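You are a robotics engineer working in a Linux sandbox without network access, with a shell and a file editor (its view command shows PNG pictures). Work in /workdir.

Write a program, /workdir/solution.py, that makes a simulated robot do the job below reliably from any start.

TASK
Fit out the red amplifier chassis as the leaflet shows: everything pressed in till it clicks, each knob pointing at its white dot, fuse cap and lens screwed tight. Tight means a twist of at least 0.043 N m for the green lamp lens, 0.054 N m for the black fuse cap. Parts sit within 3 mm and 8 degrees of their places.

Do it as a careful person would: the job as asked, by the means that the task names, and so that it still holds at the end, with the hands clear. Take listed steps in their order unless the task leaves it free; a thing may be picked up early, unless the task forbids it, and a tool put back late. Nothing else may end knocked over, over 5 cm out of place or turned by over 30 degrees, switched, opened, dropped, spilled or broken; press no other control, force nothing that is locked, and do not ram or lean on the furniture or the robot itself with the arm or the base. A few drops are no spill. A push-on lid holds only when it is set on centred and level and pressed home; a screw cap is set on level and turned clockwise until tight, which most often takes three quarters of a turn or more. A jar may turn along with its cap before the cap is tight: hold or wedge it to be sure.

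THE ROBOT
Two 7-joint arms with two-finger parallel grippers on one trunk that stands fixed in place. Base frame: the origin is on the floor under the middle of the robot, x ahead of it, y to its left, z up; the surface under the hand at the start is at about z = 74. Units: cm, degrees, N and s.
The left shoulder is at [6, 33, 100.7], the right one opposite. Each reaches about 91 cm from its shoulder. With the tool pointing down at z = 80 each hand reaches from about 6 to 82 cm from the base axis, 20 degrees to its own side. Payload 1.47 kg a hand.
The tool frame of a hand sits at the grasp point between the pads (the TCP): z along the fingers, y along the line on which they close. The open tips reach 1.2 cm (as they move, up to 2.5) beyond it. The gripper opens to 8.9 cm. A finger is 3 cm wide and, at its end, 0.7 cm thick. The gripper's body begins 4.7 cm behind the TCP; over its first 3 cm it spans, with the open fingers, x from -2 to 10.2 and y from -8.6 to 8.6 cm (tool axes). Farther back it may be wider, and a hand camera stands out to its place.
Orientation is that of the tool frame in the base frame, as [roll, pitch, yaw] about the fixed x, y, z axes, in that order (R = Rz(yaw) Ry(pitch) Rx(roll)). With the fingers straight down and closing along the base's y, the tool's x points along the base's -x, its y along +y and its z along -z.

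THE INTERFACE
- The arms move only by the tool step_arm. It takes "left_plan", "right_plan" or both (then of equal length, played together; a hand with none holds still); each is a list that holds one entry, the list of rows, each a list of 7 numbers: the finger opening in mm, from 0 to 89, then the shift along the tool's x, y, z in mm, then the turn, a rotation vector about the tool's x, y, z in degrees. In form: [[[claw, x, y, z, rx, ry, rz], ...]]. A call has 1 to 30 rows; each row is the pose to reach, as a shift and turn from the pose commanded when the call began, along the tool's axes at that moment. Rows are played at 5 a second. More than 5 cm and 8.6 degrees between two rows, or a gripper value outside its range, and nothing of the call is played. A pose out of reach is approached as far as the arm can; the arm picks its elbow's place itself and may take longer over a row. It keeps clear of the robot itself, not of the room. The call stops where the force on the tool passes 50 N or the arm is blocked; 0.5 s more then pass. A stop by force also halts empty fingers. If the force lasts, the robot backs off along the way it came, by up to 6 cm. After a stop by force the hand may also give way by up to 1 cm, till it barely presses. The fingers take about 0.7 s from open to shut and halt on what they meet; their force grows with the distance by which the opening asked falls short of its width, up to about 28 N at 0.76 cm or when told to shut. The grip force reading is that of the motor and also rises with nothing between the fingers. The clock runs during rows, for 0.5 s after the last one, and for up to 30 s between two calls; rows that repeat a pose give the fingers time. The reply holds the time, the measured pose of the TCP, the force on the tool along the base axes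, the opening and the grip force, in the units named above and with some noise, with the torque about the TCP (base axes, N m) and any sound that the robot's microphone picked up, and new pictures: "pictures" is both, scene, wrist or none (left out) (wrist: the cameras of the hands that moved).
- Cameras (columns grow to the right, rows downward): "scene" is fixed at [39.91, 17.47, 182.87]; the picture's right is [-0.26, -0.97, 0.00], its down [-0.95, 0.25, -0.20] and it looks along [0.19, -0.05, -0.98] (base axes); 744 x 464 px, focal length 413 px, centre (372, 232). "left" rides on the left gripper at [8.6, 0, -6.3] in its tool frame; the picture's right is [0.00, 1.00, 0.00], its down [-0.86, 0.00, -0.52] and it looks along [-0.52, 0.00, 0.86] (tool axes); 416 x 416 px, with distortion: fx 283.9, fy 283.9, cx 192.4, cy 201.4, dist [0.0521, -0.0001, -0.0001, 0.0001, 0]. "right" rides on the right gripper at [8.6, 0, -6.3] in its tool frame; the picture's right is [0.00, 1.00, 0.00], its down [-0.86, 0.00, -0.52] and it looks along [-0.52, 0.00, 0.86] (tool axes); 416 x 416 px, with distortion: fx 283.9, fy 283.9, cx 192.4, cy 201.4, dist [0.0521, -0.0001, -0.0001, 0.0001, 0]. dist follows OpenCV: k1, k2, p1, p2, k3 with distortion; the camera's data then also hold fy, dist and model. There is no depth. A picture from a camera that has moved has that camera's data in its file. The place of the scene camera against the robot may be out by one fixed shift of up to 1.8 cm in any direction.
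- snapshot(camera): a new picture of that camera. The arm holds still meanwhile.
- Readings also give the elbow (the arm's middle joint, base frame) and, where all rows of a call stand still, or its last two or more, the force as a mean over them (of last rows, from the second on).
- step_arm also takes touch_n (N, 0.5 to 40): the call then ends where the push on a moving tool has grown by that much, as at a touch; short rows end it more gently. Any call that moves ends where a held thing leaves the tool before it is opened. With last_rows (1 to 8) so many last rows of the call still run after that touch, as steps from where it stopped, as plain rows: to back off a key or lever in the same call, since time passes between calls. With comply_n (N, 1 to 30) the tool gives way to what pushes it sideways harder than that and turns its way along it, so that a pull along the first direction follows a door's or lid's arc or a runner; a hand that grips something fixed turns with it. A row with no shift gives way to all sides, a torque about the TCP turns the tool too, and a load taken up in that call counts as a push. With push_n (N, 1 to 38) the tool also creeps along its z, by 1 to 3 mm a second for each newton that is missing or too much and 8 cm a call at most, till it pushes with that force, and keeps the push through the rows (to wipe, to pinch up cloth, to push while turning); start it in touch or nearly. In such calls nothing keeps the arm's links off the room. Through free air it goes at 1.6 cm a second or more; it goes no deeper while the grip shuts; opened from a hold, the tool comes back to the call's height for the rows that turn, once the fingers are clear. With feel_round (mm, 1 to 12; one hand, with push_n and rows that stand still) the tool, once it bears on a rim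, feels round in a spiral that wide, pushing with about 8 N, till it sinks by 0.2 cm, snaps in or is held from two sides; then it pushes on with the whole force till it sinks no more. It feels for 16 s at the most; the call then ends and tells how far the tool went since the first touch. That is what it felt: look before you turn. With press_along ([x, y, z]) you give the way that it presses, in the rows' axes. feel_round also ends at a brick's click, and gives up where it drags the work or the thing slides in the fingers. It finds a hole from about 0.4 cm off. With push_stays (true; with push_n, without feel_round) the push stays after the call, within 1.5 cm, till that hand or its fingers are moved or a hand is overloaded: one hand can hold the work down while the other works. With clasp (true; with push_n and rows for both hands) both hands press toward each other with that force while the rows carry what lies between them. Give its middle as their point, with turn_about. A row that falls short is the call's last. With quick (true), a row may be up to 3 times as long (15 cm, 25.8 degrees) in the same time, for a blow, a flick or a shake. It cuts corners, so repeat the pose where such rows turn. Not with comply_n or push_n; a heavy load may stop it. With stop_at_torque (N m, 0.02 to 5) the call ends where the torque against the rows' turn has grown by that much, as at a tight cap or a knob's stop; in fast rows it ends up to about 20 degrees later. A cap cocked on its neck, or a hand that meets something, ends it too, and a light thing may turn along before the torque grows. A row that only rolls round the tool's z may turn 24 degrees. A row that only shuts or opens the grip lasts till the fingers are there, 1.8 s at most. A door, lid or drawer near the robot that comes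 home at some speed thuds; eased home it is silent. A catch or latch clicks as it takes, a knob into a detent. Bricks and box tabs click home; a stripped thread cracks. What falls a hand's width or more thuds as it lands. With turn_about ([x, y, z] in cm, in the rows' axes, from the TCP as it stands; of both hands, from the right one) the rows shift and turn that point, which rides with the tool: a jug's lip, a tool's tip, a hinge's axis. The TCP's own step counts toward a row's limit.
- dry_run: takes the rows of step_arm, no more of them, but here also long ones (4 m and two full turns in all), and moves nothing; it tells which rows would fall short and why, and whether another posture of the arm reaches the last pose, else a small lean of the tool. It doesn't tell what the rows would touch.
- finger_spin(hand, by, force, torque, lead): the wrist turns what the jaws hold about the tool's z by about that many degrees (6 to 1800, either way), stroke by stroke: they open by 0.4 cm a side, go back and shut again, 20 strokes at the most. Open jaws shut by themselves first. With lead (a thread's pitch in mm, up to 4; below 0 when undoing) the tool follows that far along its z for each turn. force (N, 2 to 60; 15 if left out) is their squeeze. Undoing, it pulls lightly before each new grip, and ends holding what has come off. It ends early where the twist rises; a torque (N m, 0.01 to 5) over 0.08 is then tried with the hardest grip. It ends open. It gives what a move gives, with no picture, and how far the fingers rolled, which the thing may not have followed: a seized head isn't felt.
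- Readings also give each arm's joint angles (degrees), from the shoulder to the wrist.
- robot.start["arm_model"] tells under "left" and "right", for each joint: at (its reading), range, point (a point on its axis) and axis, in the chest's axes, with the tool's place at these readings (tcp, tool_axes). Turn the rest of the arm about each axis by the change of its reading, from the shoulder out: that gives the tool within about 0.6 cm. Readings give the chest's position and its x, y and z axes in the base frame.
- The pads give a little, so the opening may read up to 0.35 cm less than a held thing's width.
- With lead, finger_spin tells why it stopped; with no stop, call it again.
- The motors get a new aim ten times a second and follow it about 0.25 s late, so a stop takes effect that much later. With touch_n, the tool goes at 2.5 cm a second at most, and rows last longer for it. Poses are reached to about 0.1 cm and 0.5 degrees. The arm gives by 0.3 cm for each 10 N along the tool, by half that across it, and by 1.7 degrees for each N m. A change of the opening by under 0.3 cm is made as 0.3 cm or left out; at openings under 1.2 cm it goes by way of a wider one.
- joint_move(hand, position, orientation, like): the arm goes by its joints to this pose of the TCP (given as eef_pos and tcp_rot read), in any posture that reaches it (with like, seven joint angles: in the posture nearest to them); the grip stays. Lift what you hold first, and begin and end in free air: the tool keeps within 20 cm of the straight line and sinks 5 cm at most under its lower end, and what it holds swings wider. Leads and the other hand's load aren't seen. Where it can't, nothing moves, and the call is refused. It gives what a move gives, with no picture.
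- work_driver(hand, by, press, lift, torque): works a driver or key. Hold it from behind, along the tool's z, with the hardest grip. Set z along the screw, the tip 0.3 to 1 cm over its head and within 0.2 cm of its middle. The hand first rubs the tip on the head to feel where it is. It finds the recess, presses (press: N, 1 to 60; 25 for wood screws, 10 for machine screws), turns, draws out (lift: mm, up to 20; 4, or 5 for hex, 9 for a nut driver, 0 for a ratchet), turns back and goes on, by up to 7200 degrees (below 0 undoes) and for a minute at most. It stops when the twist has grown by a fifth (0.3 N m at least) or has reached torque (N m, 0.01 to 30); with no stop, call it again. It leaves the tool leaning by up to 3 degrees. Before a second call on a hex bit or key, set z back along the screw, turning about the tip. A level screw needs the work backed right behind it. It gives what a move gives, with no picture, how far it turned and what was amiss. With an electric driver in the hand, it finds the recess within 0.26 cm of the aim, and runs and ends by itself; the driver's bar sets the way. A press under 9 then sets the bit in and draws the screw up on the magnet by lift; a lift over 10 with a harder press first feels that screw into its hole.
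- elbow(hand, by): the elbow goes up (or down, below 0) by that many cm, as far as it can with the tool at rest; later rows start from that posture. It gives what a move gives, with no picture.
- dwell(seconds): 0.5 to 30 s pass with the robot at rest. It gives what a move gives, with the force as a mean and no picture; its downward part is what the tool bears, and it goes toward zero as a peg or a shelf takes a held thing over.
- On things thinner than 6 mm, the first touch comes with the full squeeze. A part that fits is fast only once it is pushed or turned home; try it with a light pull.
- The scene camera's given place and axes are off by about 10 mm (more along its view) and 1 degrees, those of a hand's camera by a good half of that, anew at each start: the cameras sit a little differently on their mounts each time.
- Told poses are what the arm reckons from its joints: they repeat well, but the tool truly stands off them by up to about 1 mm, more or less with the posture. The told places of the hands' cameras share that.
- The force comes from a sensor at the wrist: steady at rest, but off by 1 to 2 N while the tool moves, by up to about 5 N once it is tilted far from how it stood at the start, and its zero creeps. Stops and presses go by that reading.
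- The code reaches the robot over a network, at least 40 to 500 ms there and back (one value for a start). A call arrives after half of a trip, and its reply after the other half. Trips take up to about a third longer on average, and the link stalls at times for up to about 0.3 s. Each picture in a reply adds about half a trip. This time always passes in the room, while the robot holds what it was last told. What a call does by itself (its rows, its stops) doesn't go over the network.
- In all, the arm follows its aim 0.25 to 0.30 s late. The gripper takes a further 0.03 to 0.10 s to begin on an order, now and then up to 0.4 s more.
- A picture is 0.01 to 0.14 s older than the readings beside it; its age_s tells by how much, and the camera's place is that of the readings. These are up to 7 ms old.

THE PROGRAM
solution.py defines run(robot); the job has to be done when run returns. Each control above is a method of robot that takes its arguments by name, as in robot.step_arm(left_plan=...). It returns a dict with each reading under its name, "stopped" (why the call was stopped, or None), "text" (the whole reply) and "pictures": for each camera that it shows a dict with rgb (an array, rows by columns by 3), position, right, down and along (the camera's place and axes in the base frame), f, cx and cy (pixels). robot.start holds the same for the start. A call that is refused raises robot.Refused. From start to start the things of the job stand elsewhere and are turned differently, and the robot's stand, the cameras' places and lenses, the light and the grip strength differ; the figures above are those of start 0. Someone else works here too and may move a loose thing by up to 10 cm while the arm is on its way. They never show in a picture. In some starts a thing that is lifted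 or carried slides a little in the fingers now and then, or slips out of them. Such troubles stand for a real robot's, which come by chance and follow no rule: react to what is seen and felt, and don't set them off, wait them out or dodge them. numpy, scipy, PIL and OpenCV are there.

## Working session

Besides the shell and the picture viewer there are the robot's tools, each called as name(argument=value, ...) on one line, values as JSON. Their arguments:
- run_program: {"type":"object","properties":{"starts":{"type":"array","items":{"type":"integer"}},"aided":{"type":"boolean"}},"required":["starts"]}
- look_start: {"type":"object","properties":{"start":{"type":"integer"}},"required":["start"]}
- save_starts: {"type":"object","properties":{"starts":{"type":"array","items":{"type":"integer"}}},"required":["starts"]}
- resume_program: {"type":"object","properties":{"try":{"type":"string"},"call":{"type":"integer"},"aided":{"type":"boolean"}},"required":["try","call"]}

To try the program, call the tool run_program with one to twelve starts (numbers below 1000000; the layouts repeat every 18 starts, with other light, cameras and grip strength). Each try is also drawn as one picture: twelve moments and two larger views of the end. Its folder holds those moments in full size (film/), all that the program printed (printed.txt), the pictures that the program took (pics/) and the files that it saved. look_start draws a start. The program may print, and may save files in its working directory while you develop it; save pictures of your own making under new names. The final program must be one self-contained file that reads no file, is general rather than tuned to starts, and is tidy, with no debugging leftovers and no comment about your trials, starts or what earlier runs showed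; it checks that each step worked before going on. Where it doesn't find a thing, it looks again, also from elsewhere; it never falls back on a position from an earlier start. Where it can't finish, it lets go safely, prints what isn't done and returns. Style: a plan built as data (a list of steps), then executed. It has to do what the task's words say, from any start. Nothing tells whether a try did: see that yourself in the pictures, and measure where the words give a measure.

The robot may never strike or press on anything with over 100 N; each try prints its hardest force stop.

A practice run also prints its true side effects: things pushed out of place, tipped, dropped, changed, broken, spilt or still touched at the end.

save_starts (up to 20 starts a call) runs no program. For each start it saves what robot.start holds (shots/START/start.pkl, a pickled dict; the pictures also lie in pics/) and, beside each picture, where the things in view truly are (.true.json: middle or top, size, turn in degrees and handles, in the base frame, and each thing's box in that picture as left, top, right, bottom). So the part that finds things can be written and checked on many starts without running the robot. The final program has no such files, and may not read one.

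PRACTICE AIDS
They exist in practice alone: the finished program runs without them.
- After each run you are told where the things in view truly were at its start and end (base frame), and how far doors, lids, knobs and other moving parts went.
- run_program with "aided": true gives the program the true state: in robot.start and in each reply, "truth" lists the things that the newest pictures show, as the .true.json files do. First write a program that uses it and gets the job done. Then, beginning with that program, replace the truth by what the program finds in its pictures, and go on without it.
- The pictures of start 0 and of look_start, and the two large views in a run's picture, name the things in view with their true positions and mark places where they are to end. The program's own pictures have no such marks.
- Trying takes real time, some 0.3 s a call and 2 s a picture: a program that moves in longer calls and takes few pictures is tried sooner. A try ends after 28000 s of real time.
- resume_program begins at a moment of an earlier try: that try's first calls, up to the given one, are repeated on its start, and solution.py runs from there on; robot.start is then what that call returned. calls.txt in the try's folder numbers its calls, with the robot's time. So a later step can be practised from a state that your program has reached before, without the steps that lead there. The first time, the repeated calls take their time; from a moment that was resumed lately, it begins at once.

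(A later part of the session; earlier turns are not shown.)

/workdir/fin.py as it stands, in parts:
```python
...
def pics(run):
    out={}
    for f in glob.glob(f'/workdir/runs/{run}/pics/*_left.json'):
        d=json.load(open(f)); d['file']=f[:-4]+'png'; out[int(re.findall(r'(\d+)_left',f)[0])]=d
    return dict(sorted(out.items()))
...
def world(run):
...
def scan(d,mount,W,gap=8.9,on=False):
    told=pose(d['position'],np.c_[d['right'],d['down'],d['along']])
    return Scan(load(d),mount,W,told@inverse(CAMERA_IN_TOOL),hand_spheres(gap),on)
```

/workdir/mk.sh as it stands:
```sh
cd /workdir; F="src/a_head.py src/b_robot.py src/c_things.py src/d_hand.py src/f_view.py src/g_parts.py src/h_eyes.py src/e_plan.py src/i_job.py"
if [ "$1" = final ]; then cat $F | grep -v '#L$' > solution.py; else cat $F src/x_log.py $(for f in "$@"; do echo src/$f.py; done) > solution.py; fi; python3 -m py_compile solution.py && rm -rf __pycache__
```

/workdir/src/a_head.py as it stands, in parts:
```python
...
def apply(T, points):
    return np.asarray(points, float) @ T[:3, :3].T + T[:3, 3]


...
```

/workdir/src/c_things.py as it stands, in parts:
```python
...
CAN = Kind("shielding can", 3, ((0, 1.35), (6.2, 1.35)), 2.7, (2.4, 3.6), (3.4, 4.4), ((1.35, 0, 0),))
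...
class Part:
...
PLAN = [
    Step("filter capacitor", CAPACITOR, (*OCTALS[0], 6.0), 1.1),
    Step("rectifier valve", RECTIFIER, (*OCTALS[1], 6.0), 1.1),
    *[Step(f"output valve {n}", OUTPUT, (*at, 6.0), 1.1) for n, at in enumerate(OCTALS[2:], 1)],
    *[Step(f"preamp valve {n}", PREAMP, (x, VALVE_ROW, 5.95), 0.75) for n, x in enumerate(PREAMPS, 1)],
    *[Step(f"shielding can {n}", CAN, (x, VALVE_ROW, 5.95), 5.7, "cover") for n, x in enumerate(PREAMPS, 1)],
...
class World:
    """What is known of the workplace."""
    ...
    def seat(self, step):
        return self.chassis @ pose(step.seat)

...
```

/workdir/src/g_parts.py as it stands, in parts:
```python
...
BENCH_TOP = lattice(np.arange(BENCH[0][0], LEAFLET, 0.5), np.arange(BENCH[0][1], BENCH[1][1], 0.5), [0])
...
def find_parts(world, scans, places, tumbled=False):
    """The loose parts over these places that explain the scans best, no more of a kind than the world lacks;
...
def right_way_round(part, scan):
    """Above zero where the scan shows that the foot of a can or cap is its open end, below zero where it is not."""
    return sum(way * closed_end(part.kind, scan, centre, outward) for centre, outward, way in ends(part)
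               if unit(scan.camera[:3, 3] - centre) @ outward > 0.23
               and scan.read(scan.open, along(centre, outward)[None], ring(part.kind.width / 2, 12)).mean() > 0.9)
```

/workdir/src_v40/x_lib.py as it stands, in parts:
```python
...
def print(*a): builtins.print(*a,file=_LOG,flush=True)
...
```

```bash
cd /workdir && cat > w31.py <<'EOF'
from fin import *
run='040_start202'; P=pics(run); b,ch,mount=world(run)
for lo,hi,n in ((741,788,6),(1102,1141,7)):
    W=World(b,ch); W.parts=[Part(s.kind,W.seat(s),True) for s in PLAN[:n]]
    S=[scan(P[k],mount,W) for k in P if lo<=k<=hi]; print(len(S))
    parts=find_parts(W,S,apply(W.bench,BENCH_TOP))
    for p in parts:
        print('  ',p.kind.name,p.middle,p.frame[:3,2],round(float(p.belief),2), round(float(sum(right_way_round(p,s) for s in S)),2) if p.kind is CAN else '')
EOF
(OMP_NUM_THREADS=1 python3 w31.py > /tmp/w31.out 2>&1 &) ; time OMP_NUM_THREADS=1 timeout 280 python3 mock2.py 4 7 12 16 2>&1 | tail -20; cat /tmp/w31.out
```

```text
L4:  capa72t-8 rec[90>bel@-6,-6]72t-8 out18 out12 pre45 pre[64wt16>bel@0,-8]45 pre[can90>bes@-4,49][can0>bes@10,49][135wt-25>bel@-7,44]45 can8 can45 can45 fuse12 lens15/60 cap15/60 knob0 knob0 knob0 knob0 knob8 (40s)
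L7: [cap0>be@10,49] [capa45>ra] PULL1(-2.3/90,0,[-5.6  1.2],80)  capa0 rec8 out58t8 out72 pre38 pre[E>bel@-6,-5]30 pre[E>bel@0,-8]45 can30 can[90w>bel@0,-6]30 can[72wt-25>bel@0,50]45 fuse18 lens18/30 cap22/40 knob26 knob22 knob18 knob15 knob15 (34s)
L12:  capa64 rec72 out15 out12 pre15 pre45t-8 pre[90>bel@9,49]45 can52 can64t-8 can[90wt-8>bel@9,49]45 fuse8 lens15/60 cap8/60 knob0 knob0 knob8 knob0 knob0 (14s)
L16: [rec52>ra] [can72>be@9,49] [out58t16>ra] PULL1(-2.3/90,7,[-6.7  0.6],87)  capa64t-8 rec8 out0 out8 pre12 pre30 pre[E>bel@-4,-6]45 can12 can[64t16>bes@6,49]8 can52t16 fuse18 lens18/30 cap22/40 knob26 knob22 knob18 knob18 knob15 (21s)
15
   fuse [62.48 -8.06 75.69] [0. 0. 1.] 1.2 
   fuse cap [ 52.44 -11.37  75.29] [0. 0. 1.] 1.07 
   knob [58.21 32.25 75.09] [0. 0. 1.] 1.07 
   knob [52.79  5.95 75.09] [0. 0. 1.] 1.06 
   knob [55.73  0.19 75.09] [0. 0. 1.] 1.04 
   shielding can [ 62.2  -15.84  75.44] [-0.75  0.66  0.  ] 1.0 0.09
   knob [55.26 16.75 75.09] [0. 0. 1.] 1.0 
   lamp lens [55.   -4.85 74.94] [0. 0. 1.] 0.99 
   knob [54.1  12.25 75.09] [0. 0. 1.] 0.99 
   shielding can [64.27 40.39 75.44] [0.74 0.67 0.  ] 0.96 -0.33
   preamp valve [57.26 46.63 75.09] [-0.83  0.56  0.  ] 0.94 
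   shielding can [56.92 23.35 75.44] [-0.99  0.16  0.  ] 0.91 0.07
13
   fuse [62.5  -8.06 75.69] [0. 0. 1.] 1.19 
   knob [52.79  5.95 75.09] [0. 0. 1.] 1.08 
   knob [58.21 32.25 75.09] [0. 0. 1.] 1.07 
   knob [55.73  0.17 75.09] [0. 0. 1.] 1.06 
   fuse cap [ 52.44 -11.37  75.29] [0. 0. 1.] 1.06 
   knob [55.28 16.75 75.09] [0. 0. 1.] 1.03 
   knob [54.1  12.25 75.09] [0. 0. 1.] 1.01 
   lamp lens [54.98 -4.81 74.94] [0. 0. 1.] 1.01 
real	1m1.398s
user	1m29.401s
sys	0m0.519s
```

```bash
cd /workdir && sleep 5; tail -12 /tmp/w31.out; sh mk.sh final; awk 'length>120' solution.py; grep -n 'log(\|note(\|#L\|PICS' solution.py; rm -rf src_v41; cp -r src src_v41; cp solution.py final_v41.py; diff final_v40.py final_v41.py | head -150
```

```text
   shielding can [64.27 40.39 75.44] [0.74 0.67 0.  ] 0.96 -0.33
   preamp valve [57.26 46.63 75.09] [-0.83  0.56  0.  ] 0.94 
   shielding can [56.92 23.35 75.44] [-0.99  0.16  0.  ] 0.91 0.07
13
   fuse [62.5  -8.06 75.69] [0. 0. 1.] 1.19 
   knob [52.79  5.95 75.09] [0. 0. 1.] 1.08 
   knob [58.21 32.25 75.09] [0. 0. 1.] 1.07 
   knob [55.73  0.17 75.09] [0. 0. 1.] 1.06 
   fuse cap [ 52.44 -11.37  75.29] [0. 0. 1.] 1.06 
   knob [55.28 16.75 75.09] [0. 0. 1.] 1.03 
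   knob [54.1  12.25 75.09] [0. 0. 1.] 1.01 
   lamp lens [54.98 -4.81 74.94] [0. 0. 1.] 1.01 
822:        self.logs = np.log(np.asarray(picture["rgb"], np.float32) + 12)
1168:    colour = np.exp((weights * np.log(0.05 + 0.95 * np.clip(paint / (shown + 1e-3), 0, 1))).sum(0) / weights.sum(0))
4c4
< from itertools import islice
---
> from itertools import islice, product
370a371
>     sure: bool = True       # whether its foot has been told from its top
434a436
> LEAFLET = 28.0          # the bench's x from which on the leaflet may stand
979c981
<         bare = self.open & (x > BENCH[0][0]) & (x < 36) & (y > BENCH[0][1]) & (y < BENCH[1][1])
---
>         bare = self.open & (x > BENCH[0][0]) & (x < LEAFLET) & (y > BENCH[0][1]) & (y < BENCH[1][1])
1182a1185,1196
> def refine(kind, frame, scans):
>     """Like polish, but a lying part is also tried along its axis, where its likeness has more than one peak."""
>     match = polish(kind, frame, scans)
>     if abs(frame[2, 2]) < 0.8:
>         axis = unit(match[0][:3, 2] * (1, 1, 0))
>         frames = nudged(match[0], np.outer(np.linspace(-1.5, 1.5, 21), axis))
>         best = frames[np.argmax(likeness(kind, frames, scans))]
>         if apart(best, match[0])[0] > 0.25:
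>             return max(match, polish(kind, best, scans), key=lambda match: match[1])
>     return match
> 
> 
1189c1203
<     return max(polish(kind, frame, scans), polish(kind, rough, scans), key=lambda match: match[1])
---
>     return max(refine(kind, frame, scans), refine(kind, rough, scans), key=lambda match: match[1])
1210c1224
<         frame, score = polish(kind, frames[best], scans)
---
>         frame, score = refine(kind, frames[best], scans)
1228c1242
< BENCH_TOP = lattice(np.arange(BENCH[0][0], 36, 0.5), np.arange(BENCH[0][1], BENCH[1][1], 0.5), [0])
---
> BENCH_TOP = lattice(np.arange(BENCH[0][0], LEAFLET, 0.5), np.arange(BENCH[0][1], BENCH[1][1], 0.5), [0])
1280c1294
<     def hollow(inner, outer):
---
>     def hollow(inner, outer, share=0.45):
1282c1296,1304
<         return np.quantile(around - inside, 0.45, 1).max()
---
>         return np.quantile(around - inside, share, 1).max()
> 
>     return (hollow(0.4, 0.7, 0.27) - hollow(0.8, 1.3) + 0.165) / 2 if kind is CAN else 0.75 - hollow(0.35, 0.85)
> 
> 
> def ends(part):
>     """The foot and the top of a part: their middle, their outward way, and the sign of that along its axis."""
>     return [(apply(part.frame, (0, 0, z)), way * part.frame[:3, 2], way) for z, way in ((0, -1), (part.kind.length, 1))]
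> 
1284c1306,1310
<     return hollow(0.4, 0.7) - hollow(1.0, 1.3) + 0.05 if kind is CAN else 0.75 - hollow(0.35, 0.85)
---
> def right_way_round(part, scan):
>     """Above zero where the scan shows that the foot of a can or cap is its open end, below zero where it is not."""
>     return sum(way * closed_end(part.kind, scan, centre, outward) for centre, outward, way in ends(part)
>                if unit(scan.camera[:3, 3] - centre) @ outward > 0.23
>                and scan.read(scan.open, along(centre, outward)[None], ring(part.kind.width / 2, 12)).mean() > 0.9)
1300c1326
< WIDER_SURVEY = ((32, 50), (32, 35), (32, 20), (32, 5), (32, -8), (18, -3), (10, 2), (9, 14), (9, 28), (10, 42), (0, 46),
---
> WIDER_SURVEY = ((24, 44), (24, 32), (24, 20), (24, 8), (24, -3), (18, -3), (10, 2), (9, 14), (9, 28), (10, 42), (0, 46),
1409,1410c1435,1436
<             scans = [self.scan(on_chassis=True) for x, y in DECK_SURVEY
<                      if self.aim(apply(world.chassis, (x, y, DECK)), self.unsurveyed(), 26)]
---
>             deck = [self.scan(on_chassis=True) for x, y in DECK_SURVEY
>                     if self.aim(apply(world.chassis, (x, y, DECK)), self.unsurveyed(), 26)]
1412c1438
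<                 world.parts += find_parts(world, scans, apply(world.chassis, DECK_TOP), tumbled)
---
>                 world.parts += find_parts(world, deck, apply(world.chassis, DECK_TOP), tumbled)
1415c1441
<                 self.tell_ends(part)
---
>                 self.tell_ends(part, scans if part.kind is CAN else ())
1417c1443
<     def tell_ends(self, part):
---
>     def tell_ends(self, part, scans=()):
1419,1423c1445,1448
<         vote = 0.0
<         ends = [(apply(part.frame, (0, 0, z)), way) for z, way in ((0, -1), (part.kind.length, 1))][int(part.stands):]
<         for centre, way in sorted(ends, key=lambda end: np.linalg.norm(end[0] - self.hand.arm.shoulder)):
<             outward = way * part.frame[:3, 2]
<             bearing = 0 if part.stands else heading(-outward) - heading(centre - self.hand.arm.shoulder)
---
>         shoulder, vote = self.hand.arm.shoulder, sum(right_way_round(part, scan) for scan in scans)
>         nearest_first = sorted(ends(part)[int(part.stands):], key=lambda end: np.linalg.norm(end[0] - shoulder))
>         for aside, (centre, outward, _) in product((0, 45, -45), nearest_first):
>             bearing = aside + (0 if part.stands else heading(-outward) - heading(centre - shoulder))
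1425,1427c1450
<                 scan = self.scan(self.world.on_deck(part))
<                 if unit(scan.camera[:3, 3] - centre) @ outward > 0.25:
<                     vote += way * closed_end(part.kind, scan, centre, outward)
---
>                 vote += right_way_round(part, self.scan(self.world.on_deck(part)))
1429a1453
>         part.sure = abs(vote) > 0.3
1446a1471,1472
>         if not part.sure:
>             self.tell_ends(part)
1710a1737,1738
>         if upright and kind is CAN and not part.sure:
>             return Goal([], 0.0)
```

run_program(starts=[206,207,208,209,210,211], aided=false)

```text
start 206: the program ran to its end; ended at 2298 s after 1464 calls; force stops 0; side effects: none; picture: runs/042_start206/film.png
truly, at the start (base frame, cm): red amplifier chassis middle [78.6, 20.8, 79.5], turned -80.0 degrees; white cartridge fuse middle [57.5, 2.0, 75.6], turned -90.0 degrees; small preamp valve middle [48.9, 26.8, 75.0], turned -42.0 degrees; silver shielding can middle [58.0, 53.2, 75.3], turned 113.0 degrees; small preamp valve middle [52.7, 46.6, 75.0], turned 94.0 degrees; silver shielding can middle [71.9, 48.1, 75.3], turned 0.0 degrees; small preamp valve middle [51.8, 53.4, 75.0], turned -1.0 degrees; silver shielding can middle [49.3, 36.4, 77.1], turned -113.0 degrees; black-based output valve middle [57.5, 27.0, 78.8], turned -90.0 degrees; black-based output valve middle [57.5, 20.4, 78.8], turned -90.0 degrees; tan-based rectifier valve middle [57.5, 13.8, 79.7], turned -90.0 degrees; blue filter capacitor middle [59.2, -2.7, 75.7], turned -106.0 degrees; cream pointer knob middle [51.1, 41.5, 75.0], turned 91.0 degrees; cream pointer knob middle [53.0, 26.6, 75.0], turned -7.0 degrees; cream pointer knob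 middle [51.0, 20.9, 75.0], turned -85.0 degrees; cream pointer knob middle [51.0, 16.3, 75.0], turned -43.0 degrees
truly, at the end (base frame, cm): red amplifier chassis middle [78.6, 20.8, 79.5], turned -80.0 degrees; silver shielding can middle [75.8, 38.6, 83.1], turned -174.0 degrees; silver shielding can middle [78.1, 26.4, 83.1], turned 176.0 degrees; small preamp valve middle [78.1, 26.4, 82.8], turned 164.0 degrees; silver shielding can middle [77.0, 32.5, 83.1], turned 11.0 degrees; black-based output valve middle [80.8, 11.5, 84.3], turned -99.0 degrees; black-based output valve middle [79.4, 18.9, 84.3], turned -87.0 degrees; tan-based rectifier valve middle [82.2, 3.7, 85.2], turned -91.0 degrees; blue filter capacitor middle [82.4, 38.3, 83.7], turned -160.0 degrees; cream pointer knob middle [70.2, 32.4, 81.1], turned -79.0 degrees; cream pointer knob middle [73.3, 15.8, 81.1], turned -80.0 degrees; cream pointer knob middle [71.2, 26.9, 81.1], turned -79.0 degrees; cream pointer knob middle [69.2, 37.9, 81.1], turned -79.0 degrees; cream pointer knob middle [72.2, 21.3, 81.1], turned -80.0 degrees; green lamp lens middle [74.3, 8.8, 81.0], turned 71.0 degrees; black fuse cap middle [75.5, 2.4, 82.2], turned 28.0 degrees

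start 207: the program ran to its end; ended at 2843 s after 1541 calls; force stops 0; side effects: none; picture: runs/042_start207/film.png
truly, at the start (base frame, cm): red amplifier chassis middle [83.6, 15.5, 79.5], turned -78.0 degrees; white cartridge fuse middle [62.5, -8.0, 75.6], turned -90.0 degrees; small preamp valve middle [57.8, 43.8, 75.0], turned 5.0 degrees; silver shielding can middle [50.5, 39.0, 75.3], turned 167.0 degrees; small preamp valve middle [58.6, 37.0, 75.0], turned 106.0 degrees; silver shielding can middle [53.3, 26.8, 77.1], turned -86.0 degrees; small preamp valve middle [64.9, 42.9, 75.0], turned -10.0 degrees; silver shielding can middle [52.6, 46.7, 75.3], turned 175.0 degrees; black-based output valve middle [62.5, 17.0, 78.8], turned -90.0 degrees; black-based output valve middle [62.5, 10.4, 78.8], turned -90.0 degrees; tan-based rectifier valve middle [65.7, -14.9, 75.8], turned 95.0 degrees; blue filter capacitor middle [62.5, -2.8, 78.1], turned -90.0 degrees; cream pointer knob middle [57.1, 21.8, 75.0], turned 81.0 degrees; cream pointer knob middle [53.7, 15.3, 75.0], turned 123.0 degrees; cream pointer knob middle [54.9, 11.1, 75.0], turned -96.0 degrees; cream pointer knob middle [54.9, 6.1, 75.0], turned -56.0 degrees
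truly, at the end (base frame, cm): red amplifier chassis middle [83.6, 15.5, 79.5], turned -78.0 degrees; small preamp valve middle [82.9, 21.1, 82.8], turned 155.0 degrees; silver shielding can middle [81.6, 27.1, 83.1], turned -171.0 degrees; silver shielding can middle [80.3, 33.2, 83.1], turned -78.0 degrees; silver shielding can middle [82.9, 21.1, 83.1], turned 108.0 degrees; black-based output valve middle [86.1, 6.3, 84.3], turned -92.0 degrees; black-based output valve middle [84.5, 13.6, 84.3], turned -83.0 degrees; tan-based rectifier valve middle [87.8, -1.5, 85.2], turned 141.0 degrees; blue filter capacitor middle [86.8, 33.1, 83.7], turned -57.0 degrees; cream pointer knob middle [76.1, 21.3, 81.1], turned -78.0 degrees; cream pointer knob middle [78.4, 10.4, 81.1], turned -77.0 degrees; cream pointer knob middle [77.3, 15.9, 81.1], turned -77.0 degrees; cream pointer knob middle [74.9, 26.8, 81.1], turned -78.0 degrees; green lamp lens middle [79.7, 3.4, 81.0], turned -43.0 degrees; black fuse cap middle [81.1, -3.0, 82.2], turned -50.0 degrees

start 208: the program ran to its end; ended at 2779 s after 1617 calls; force stops 0; side effects: none; picture: runs/042_start208/film.png
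truly, at the start (base frame, cm): red amplifier chassis middle [82.1, 17.4, 79.5], turned -90.0 degrees; white cartridge fuse middle [62.5, -3.0, 75.6], turned -90.0 degrees; small preamp valve middle [52.0, 34.1, 75.0], turned 67.0 degrees; silver shielding can middle [58.9, 44.5, 75.3], turned 123.0 degrees; small preamp valve middle [51.8, 48.3, 75.0], turned 69.0 degrees; silver shielding can middle [64.0, 44.7, 75.3], turned -67.0 degrees; small preamp valve middle [51.6, 19.4, 75.0], turned 75.0 degrees; silver shielding can middle [57.4, 38.7, 75.3], turned -141.0 degrees; black-based output valve middle [62.5, 22.0, 78.8], turned -90.0 degrees; black-based output valve middle [69.5, -11.4, 75.6], turned -152.0 degrees; tan-based rectifier valve middle [62.5, 8.8, 79.7], turned -90.0 degrees; blue filter capacitor middle [59.7, -10.0, 75.7], turned 35.0 degrees; cream pointer knob middle [54.7, 27.9, 75.0], turned -68.0 degrees; cream pointer knob middle [55.5, 21.5, 75.0], turned -109.0 degrees; cream pointer knob middle [55.2, 16.3, 75.0], turned -89.0 degrees; cream pointer knob middle [54.0, 9.9, 75.0], turned -66.0 degrees
truly, at the end (base frame, cm): red amplifier chassis middle [82.1, 17.4, 79.5], turned -90.0 degrees; silver shielding can middle [82.7, 35.4, 83.1], turned -178.0 degrees; small preamp valve middle [82.7, 23.0, 82.9], turned 154.0 degrees; silver shielding can middle [82.7, 23.0, 83.1], turned -172.0 degrees; small preamp valve middle [82.7, 29.3, 83.0], turned 162.0 degrees; silver shielding can middle [82.7, 29.2, 83.1], turned 164.0 degrees; black-based output valve middle [82.6, 7.9, 84.3], turned -96.0 degrees; black-based output valve middle [82.6, 15.4, 84.3], turned 92.0 degrees; tan-based rectifier valve middle [82.6, -0.1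, 85.2], turned -91.0 degrees; blue filter capacitor middle [89.0, 33.9, 83.7], turned 156.0 degrees; cream pointer knob middle [76.0, 19.2, 81.1], turned -90.0 degrees; cream pointer knob middle [76.0, 30.4, 81.1], turned -90.0 degrees; cream pointer knob middle [76.0, 24.8, 81.1], turned -91.0 degrees; cream pointer knob middle [76.0, 13.6, 81.1], turned -90.0 degrees; cream pointer knob middle [76.0, 36.0, 81.1], turned -90.0 degrees; green lamp lens middle [75.7, 6.5, 81.0], turned 98.0 degrees

start 209: the program ran to its end; ended at 2904 s after 1504 calls; force stops 0; side effects: none; picture: runs/042_start209/film.png
truly, at the start (base frame, cm): red amplifier chassis middle [74.1, 7.9, 79.5], turned -101.0 degrees; white cartridge fuse middle [52.5, -8.0, 75.6], turned -90.0 degrees; small preamp valve middle [52.5, 33.5, 77.7], turned -90.0 degrees; silver shielding can middle [45.4, 30.3, 75.3], turned 44.0 degrees; small preamp valve middle [52.5, 28.3, 77.7], turned -90.0 degrees; silver shielding can middle [48.2, 44.4, 75.3], turned -146.0 degrees; small preamp valve middle [42.7, 44.9, 75.0], turned -133.0 degrees; silver shielding can middle [66.5, 43.6, 75.3], turned 9.0 degrees; black-based output valve middle [52.5, 17.0, 78.8], turned -90.0 degrees; black-based output valve middle [52.5, 10.4, 78.8], turned -90.0 degrees; tan-based rectifier valve middle [52.5, 3.8, 79.7], turned -90.0 degrees; blue filter capacitor middle [52.5, -2.8, 78.1], turned -90.0 degrees; cream pointer knob middle [44.3, 21.8, 75.0], turned -28.0 degrees; cream pointer knob middle [45.0, 15.1, 75.0], turned -107.0 degrees; cream pointer knob middle [46.1, 10.9, 75.0], turned -85.0 degrees; cream pointer knob middle [46.3, 4.0, 75.0], turned 115.0 degrees
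truly, at the end (base frame, cm): red amplifier chassis middle [74.1, 7.9, 79.5], turned -101.0 degrees; silver shielding can middle [77.9, 25.5, 83.1], turned 175.0 degrees; silver shielding can middle [75.6, 13.3, 83.1], turned 178.0 degrees; small preamp valve middle [75.6, 13.3, 82.9], turned 155.0 degrees; silver shielding can middle [76.7, 19.4, 83.1], turned -158.0 degrees; black-based output valve middle [74.2, 5.8, 84.3], turned -94.0 degrees; black-based output valve middle [72.8, -1.5, 84.3], turned -92.0 degrees; tan-based rectifier valve middle [71.4, -9.4, 85.2], turned -91.0 degrees; blue filter capacitor middle [83.8, 22.9, 83.6], turned -106.0 degrees; cream pointer knob middle [71.4, 27.2, 81.1], turned -100.0 degrees; cream pointer knob middle [70.4, 21.7, 81.1], turned -100.0 degrees; cream pointer knob middle [68.3, 10.7, 81.1], turned -100.0 degrees; cream pointer knob middle [69.4, 16.2, 81.1], turned -100.0 degrees; cream pointer knob middle [67.3, 5.2, 81.1], turned -100.0 degrees; green lamp lens middle [65.8, -1.7, 81.0], turned -32.0 degrees; black fuse cap middle [64.6, -8.1, 82.2], turned 34.0 degrees

start 210: the program ran to its end; ended at 1503 s after 870 calls; force stops 0; side effects: none; picture: runs/042_start210/film.png
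truly, at the start (base frame, cm): red amplifier chassis middle [74.6, 5.3, 79.5], turned -105.0 degrees; white cartridge fuse middle [52.5, -8.0, 75.6], turned -90.0 degrees; small preamp valve middle [63.3, 33.4, 75.0], turned 146.0 degrees; silver shielding can middle [42.3, 45.8, 75.3], turned -42.0 degrees; small preamp valve middle [52.5, 28.3, 77.7], turned -90.0 degrees; silver shielding can middle [43.2, 24.7, 75.3], turned -141.0 degrees; small preamp valve middle [68.5, 31.7, 75.0], turned -73.0 degrees; silver shielding can middle [47.9, 45.7, 75.3], turned 54.0 degrees; black-based output valve middle [52.5, 17.0, 78.8], turned -90.0 degrees; black-based output valve middle [52.5, 10.4, 78.8], turned -90.0 degrees; tan-based rectifier valve middle [41.5, 31.1, 75.8], turned -86.0 degrees; blue filter capacitor middle [49.2, -14.9, 75.7], turned -160.0 degrees; cream pointer knob middle [48.0, 20.8, 75.0], turned 147.0 degrees; cream pointer knob middle [45.1, 15.5, 75.0], turned -107.0 degrees; cream pointer knob middle [45.5, 11.4, 75.0], turned -82.0 degrees; cream pointer knob middle [46.0, 5.8, 75.0], turned -64.0 degrees
truly, at the end (base frame, cm): red amplifier chassis middle [74.6, 5.3, 79.5], turned -105.0 degrees; small preamp valve middle [52.6, 33.5, 77.7], turned 175.0 degrees; silver shielding can middle [42.3, 45.8, 75.3], turned -42.0 degrees; small preamp valve middle [52.5, 28.3, 77.7], turned -90.0 degrees; silver shielding can middle [43.2, 24.7, 75.3], turned -141.0 degrees; small preamp valve middle [70.9, 38.4, 75.0], turned 172.0 degrees; silver shielding can middle [61.7, 26.0, 77.1], turned -174.0 degrees; black-based output valve middle [52.5, 17.0, 78.8], turned -90.0 degrees; black-based output valve middle [52.5, 10.4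, 78.8], turned -90.0 degrees; tan-based rectifier valve middle [52.5, -2.7, 79.7], turned 160.0 degrees; blue filter capacitor middle [52.9, -21.1, 75.8], turned 107.0 degrees; cream pointer knob middle [48.0, 20.8, 75.0], turned 147.0 degrees; cream pointer knob middle [46.0, 5.8, 75.0], turned -64.0 degrees; green lamp lens middle [46.0, -5.8, 74.8], turned 46.0 degrees; black fuse cap middle [42.2, -12.1, 75.2], turned -122.0 degrees
Stopped: the hand has no way to the filter capacitor. Not done: filter capacitor, rectifier valve, output valve 1, output valve 2, preamp valve 1, preamp valve 2, preamp valve 3, shielding can 1, shielding can 2, shielding can 3, fuse, lamp lens, fuse cap, knob 1, knob 2, knob 3, knob 4, knob 5.

start 211: the program ran to its end; ended at 2683 s after 1433 calls; force stops 0; side effects: none; picture: runs/042_start211/film.png
truly, at the start (base frame, cm): red amplifier chassis middle [74.0, 23.7, 79.5], turned -92.0 degrees; white cartridge fuse middle [52.5, 2.0, 75.6], turned -90.0 degrees; small preamp valve middle [47.3, 39.0, 75.0], turned 124.0 degrees; silver shielding can middle [46.6, 43.4, 75.3], turned -165.0 degrees; small preamp valve middle [48.6, 26.3, 75.0], turned 92.0 degrees; silver shielding can middle [66.9, 52.2, 75.3], turned -8.0 degrees; small preamp valve middle [41.2, 34.0, 75.0], turned 107.0 degrees; silver shielding can middle [42.1, 56.7, 75.3], turned 44.0 degrees; black-based output valve middle [51.3, 53.1, 75.5], turned 120.0 degrees; black-based output valve middle [52.5, 20.4, 78.8], turned -90.0 degrees; tan-based rectifier valve middle [54.4, -6.0, 75.8], turned -123.0 degrees; blue filter capacitor middle [44.5, -8.8, 75.7], turned -93.0 degrees; cream pointer knob middle [58.6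, 37.5, 75.0], turned -21.0 degrees; cream pointer knob middle [44.6, 26.6, 75.0], turned 180.0 degrees; cream pointer knob middle [46.6, 16.7, 75.0], turned -84.0 degrees; cream pointer knob middle [42.2, 20.2, 75.0], turned 93.0 degrees
truly, at the end (base frame, cm): red amplifier chassis middle [74.0, 23.7, 79.5], turned -92.0 degrees; silver shielding can middle [74.9, 35.4, 83.1], turned -177.0 degrees; silver shielding can middle [75.1, 41.6, 83.1], turned -163.0 degrees; silver shielding can middle [74.7, 29.2, 83.1], turned 146.0 degrees; black-based output valve middle [74.5, 21.6, 84.3], turned 145.0 degrees; black-based output valve middle [74.3, 14.2, 84.3], turned -90.0 degrees; tan-based rectifier valve middle [74.1, 6.2, 85.2], turned 144.0 degrees; blue filter capacitor middle [81.3, 40.0, 83.7], turned -174.0 degrees; cream pointer knob middle [67.9, 25.5, 81.1], turned -92.0 degrees; cream pointer knob middle [67.8, 19.9, 81.1], turned -92.0 degrees; cream pointer knob middle [68.4, 42.3, 81.1], turned -91.0 degrees; cream pointer knob middle [68.3, 36.7, 81.1], turned -92.0 degrees; cream pointer knob middle [68.1, 31.1, 81.1], turned -91.0 degrees; green lamp lens middle [67.3, 12.9, 81.0], turned 37.0 degrees; black fuse cap middle [67.1, 6.4, 82.2], turned -69.0 degrees
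```

View /workdir/runs/042_start210/film.png

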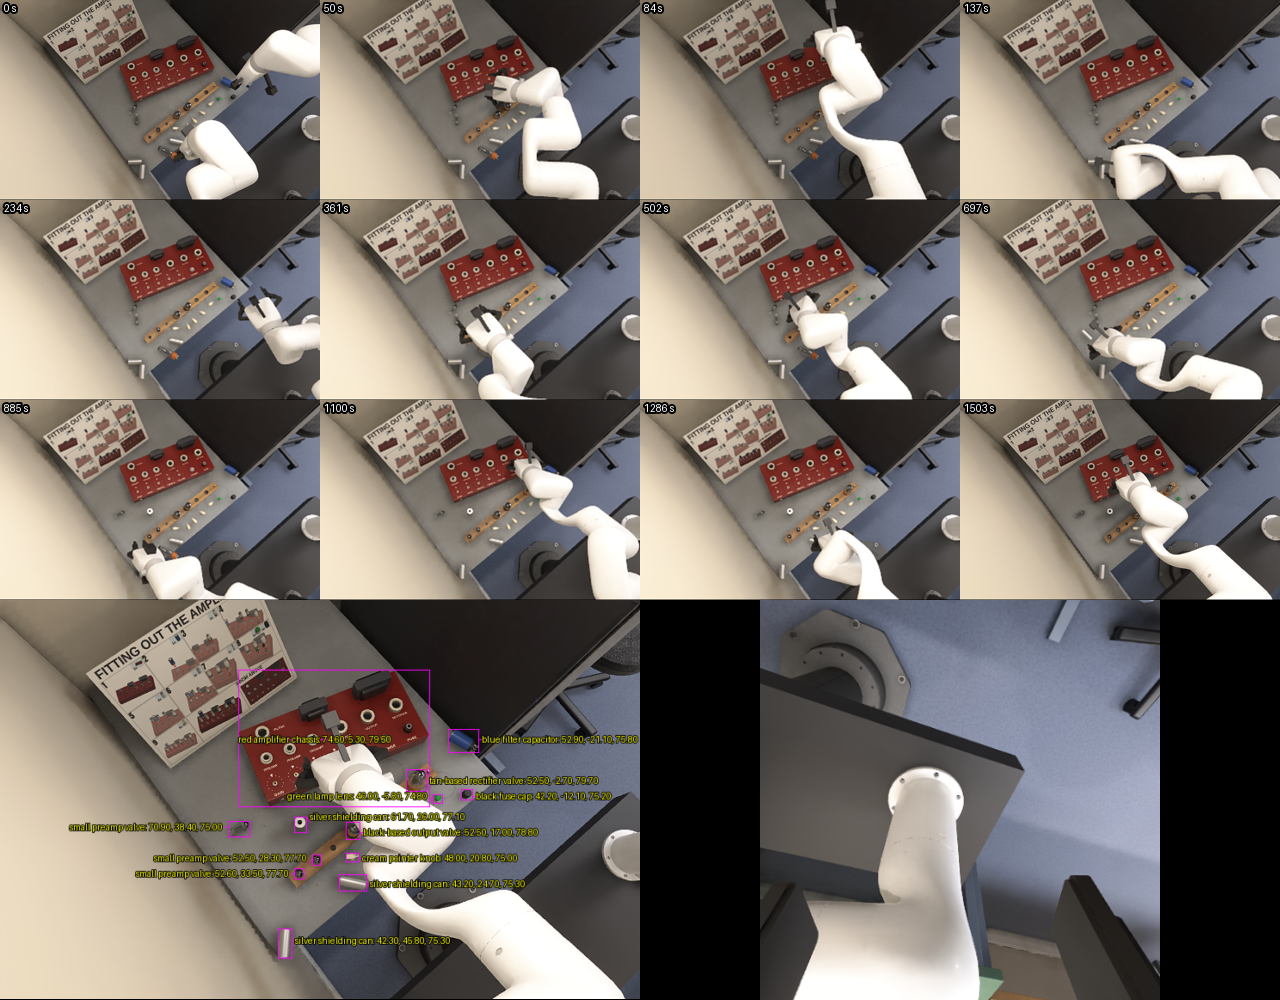

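View /workdir/runs/042_start208/film.png

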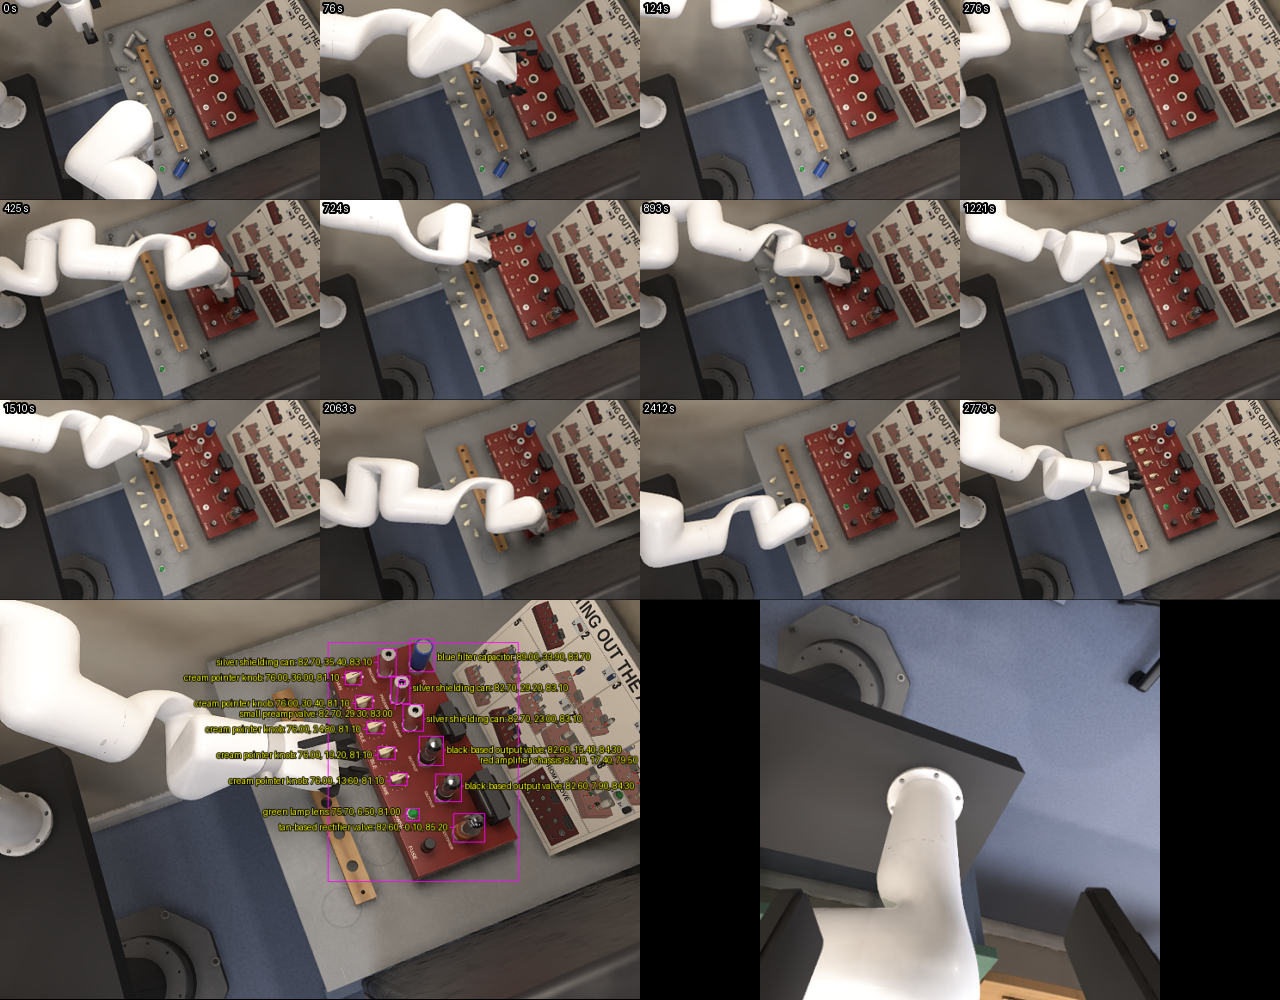

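```bash
cd /workdir; cat runs/042_start208/printed.txt; cat fv.py; head -c 1500 runs/042_start210/calls.txt; echo; awk '{print}' runs/042_start210/calls.txt | grep -v 'dwell\|snapshot\|joint_move' | cut -c1-170 | head -150
```

```text
# fv.py run cols call,call,... : montage of a final run's pictures
import sys,glob,cv2,numpy as np,re
run,cols=sys.argv[1],int(sys.argv[2]); fs={int(re.findall(r'(\d+)_left',f)[0]):f for f in glob.glob(f'/workdir/runs/{run}/pics/*_left.png')}
sel=[]
for a in sys.argv[3].split(','):
    if '-' in a: lo,hi=map(int,a.split('-')); sel+=[k for k in sorted(fs) if lo<=k<=hi]
    else: sel.append(int(a))
sc=float(sys.argv[4]) if len(sys.argv)>4 else 0.75
ims=[]
for k in sel:
    im=cv2.resize(cv2.imread(fs[k]),None,fx=sc,fy=sc,interpolation=cv2.INTER_AREA); cv2.putText(im,str(k),(4,18),0,0.6,(0,255,255),2); ims.append(im)
while len(ims)%cols: ims.append(0*ims[0])
cv2.imwrite('/workdir/pics/m.png',np.vstack([np.hstack(ims[i:i+cols]) for i in range(0,len(ims),cols)])); print(sel)
1 1.4 s step_arm
2 3.4 s joint_move
3 6.2 s joint_move
4 8.7 s step_arm
5 10.6 s joint_move
6 12.8 s joint_move
7 15.1 s joint_move
8 16.1 s joint_move
9 17.4 s dwell
10 17.5 s snapshot
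11 20.4 s joint_move
12 22.0 s joint_move
13 23.4 s dwell
14 23.5 s snapshot
15 26.2 s joint_move
16 27.6 s dwell
17 27.7 s snapshot
18 29.8 s joint_move
19 31.1 s dwell
20 31.2 s snapshot
21 33.4 s joint_move
22 35.4 s joint_move
23 36.8 s dwell
24 36.8 s snapshot
25 38.6 s joint_move
26 41.4 s joint_move
27 43.3 s joint_move
28 44.4 s joint_move
29 45.8 s dwell
30 45.8 s snapshot
31 48.0 s joint_move
32 49.9 s joint_move
33 51.3 s dwell
34 51.4 s snapshot
35 53.5 s joint_move
36 55.2 s joint_move
37 57.8 s joint_move
38 59.2 s dwell
39 59.3 s snapshot
40 61.2 s joint_move
41 62.6 s dwell
42 62.7 s snapshot
43 64.8 s joint_move
44 66.5 s joint_move
45 67.4 s joint_move
46 68.8 s dwell
47 68.9 s snapshot
48 72.7 s step_arm
49 74.9 s joint_move
50 77.4 s joint_move
51 78.4 s joint_move
52 79.8 s dwell
53 79.9 s snapshot
54 82.3 s joint_move
55 84.2 s joint_move
56 86.7 s joint_move
57 88.0 s dwell
58 88.1 s snapshot
59 90.0 s joint_move
60 91.4 s dwell
61 91.5 s snapshot
62 93.1 s joint_move
63 94.5 s dwell
64 94.6 s snapshot
65 96.8 s joint_move
66 98.2 s dwell
67 98.3 s snapshot
68 100.6 s joint_move
69 102.0 s dwell
70 102.1 s snapshot
71 103.5 s joint_move
72 104.9 s dwell
73 105.0 s snapshot
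74 107.2 s joint_move
75 108.5 s dwell
76 108.6 s snapshot
77 110.6 s joint_move
78 112.0 s dwell
7
1 1.4 s step_arm
4 8.7 s step_arm
48 72.7 s step_arm
127 205.6 s step_arm
132 212.9 s step_arm
170 285.8 s step_arm
175 292.3 s step_arm
176 294.3 s step_arm
177 296.4 s step_arm
178 298.2 s step_arm
179 299.7 s step_arm
180 301.0 s step_arm
182 303.7 s step_arm
183 306.2 s step_arm
184 308.0 s step_arm
259 431.2 s step_arm
264 438.7 s step_arm
272 450.1 s step_arm
275 454.7 s step_arm
301 524.7 s step_arm
308 534.4 s step_arm
309 536.6 s step_arm
310 538.6 s step_arm
311 540.2 s step_arm
312 541.7 s step_arm
313 542.9 s step_arm
321 558.1 s step_arm
326 573.0 s step_arm
328 577.7 s step_arm
329 579.5 s step_arm
330 580.8 s step_arm
331 582.4 s step_arm
332 583.7 s step_arm
333 584.9 s step_arm
334 586.9 s step_arm
335 588.7 s step_arm
398 691.8 s step_arm
402 697.2 s step_arm
428 767.6 s step_arm
433 773.5 s step_arm
434 775.8 s step_arm
435 777.6 s step_arm
436 779.5 s step_arm
437 780.9 s step_arm
438 782.1 s step_arm
442 789.9 s step_arm
444 795.4 s step_arm
445 797.1 s step_arm
446 798.3 s step_arm
447 799.9 s step_arm
448 801.1 s step_arm
449 802.4 s step_arm
457 832.7 s step_arm
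461 837.1 s step_arm
462 839.3 s step_arm
463 841.4 s step_arm
464 843.2 s step_arm
465 844.6 s step_arm
466 846.0 s step_arm
471 857.3 s step_arm
473 862.2 s step_arm
474 865.5 s step_arm
475 866.7 s step_arm
476 868.3 s step_arm
477 869.5 s step_arm
478 870.8 s step_arm
493 919.4 s step_arm
502 933.7 s step_arm
503 935.9 s step_arm
504 938.0 s step_arm
505 939.6 s step_arm
506 941.1 s step_arm
507 942.3 s step_arm
511 950.6 s step_arm
513 955.3 s step_arm
514 957.2 s step_arm
515 958.5 s step_arm
516 968.0 s step_arm
517 969.0 s step_arm
518 970.1 s step_arm
519 971.1 s step_arm
520 972.2 s step_arm
521 973.2 s step_arm
522 974.1 s step_arm
523 974.9 s step_arm
524 975.7 s step_arm
525 977.4 s step_arm
526 978.6 s step_arm
527 979.9 s step_arm
529 992.2 s step_arm
530 994.4 s step_arm
531 996.3 s step_arm
665 1190.5 s step_arm
687 1241.7 s step_arm
688 1244.2 s step_arm
689 1245.7 s step_arm
823 1444.3 s step_arm
845 1498.9 s step_arm
846 1501.3 s step_arm
847 1502.9 s step_arm
```

```bash
cd /workdir && sed -n '120,200p' runs/042_start210/calls.txt | tr '\n' ';'; python3 fv.py 042_start210 4 125-205 0.7; ls runs/042_start210 runs/042_start210/film
```

```text
120 193.5 s joint_move;121 196.5 s joint_move;122 198.3 s joint_move;123 200.2 s joint_move;124 201.9 s joint_move;125 203.3 s dwell;126 203.4 s snapshot;127 205.6 s step_arm;128 208.0 s joint_move;129 210.3 s joint_move;130 211.7 s dwell;131 211.8 s snapshot;132 212.9 s step_arm;133 215.5 s joint_move;134 218.0 s joint_move;135 219.4 s dwell;136 219.5 s snapshot;137 221.3 s joint_move;138 223.9 s joint_move;139 226.5 s joint_move;140 227.5 s joint_move;141 228.9 s dwell;142 229.0 s snapshot;143 230.7 s joint_move;144 233.7 s joint_move;145 234.8 s joint_move;146 235.9 s joint_move;147 238.0 s joint_move;148 239.9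 s joint_move;149 241.8 s joint_move;150 248.0 s joint_move;151 251.5 s joint_move;152 253.2 s joint_move;153 255.3 s joint_move;154 257.4 s joint_move;155 259.9 s joint_move;156 261.3 s dwell;157 261.4 s snapshot;158 264.6 s joint_move;159 266.0 s joint_move;160 267.4 s joint_move;161 269.1 s joint_move;162 270.5 s dwell;163 270.6 s snapshot;164 277.6 s joint_move;165 279.0 s dwell;166 279.1 s snapshot;167 282.0 s joint_move;168 283.4 s dwell;169 283.5 s snapshot;170 285.8 s step_arm;171 287.6 s joint_move;172 289.6 s joint_move;173 291.1 s dwell;174 291.1 s snapshot;175 292.3 s step_arm;176 294.3 s step_arm;177 296.4 s step_arm;178 298.2 s step_arm;179 299.7 s step_arm;180 301.0 s step_arm;181 302.1 s dwell;182 303.7 s step_arm;183 306.2 s step_arm;184 308.0 s step_arm;185 309.5 s joint_move;186 311.2 s joint_move;187 313.0 s joint_move;188 314.4 s dwell;189 314.4 s snapshot;190 316.9 s joint_move;191 318.3 s dwell;192 318.4 s snapshot;193 320.3 s joint_move;194 321.7 s dwell;195 321.8 s snapshot;196 323.5 s joint_move;197 324.9 s dwell;198 325.0 s snapshot;199 326.4 s joint_move;200 327.8 s dwell;[128, 132, 137, 145, 153, 159, 165, 171, 195, 201, 205]
runs/042_start210:
calls.txt
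film
film.png
pics
printed.txt
solution.py

runs/042_start210/film:
00_0s.png
01_50s.png
02_84s.png
03_137s.png
04_234s.png
05_361s.png
06_502s.png
07_697s.png
08_885s.png
09_1100s.png
10_1286s.png
11_1503s.png
```

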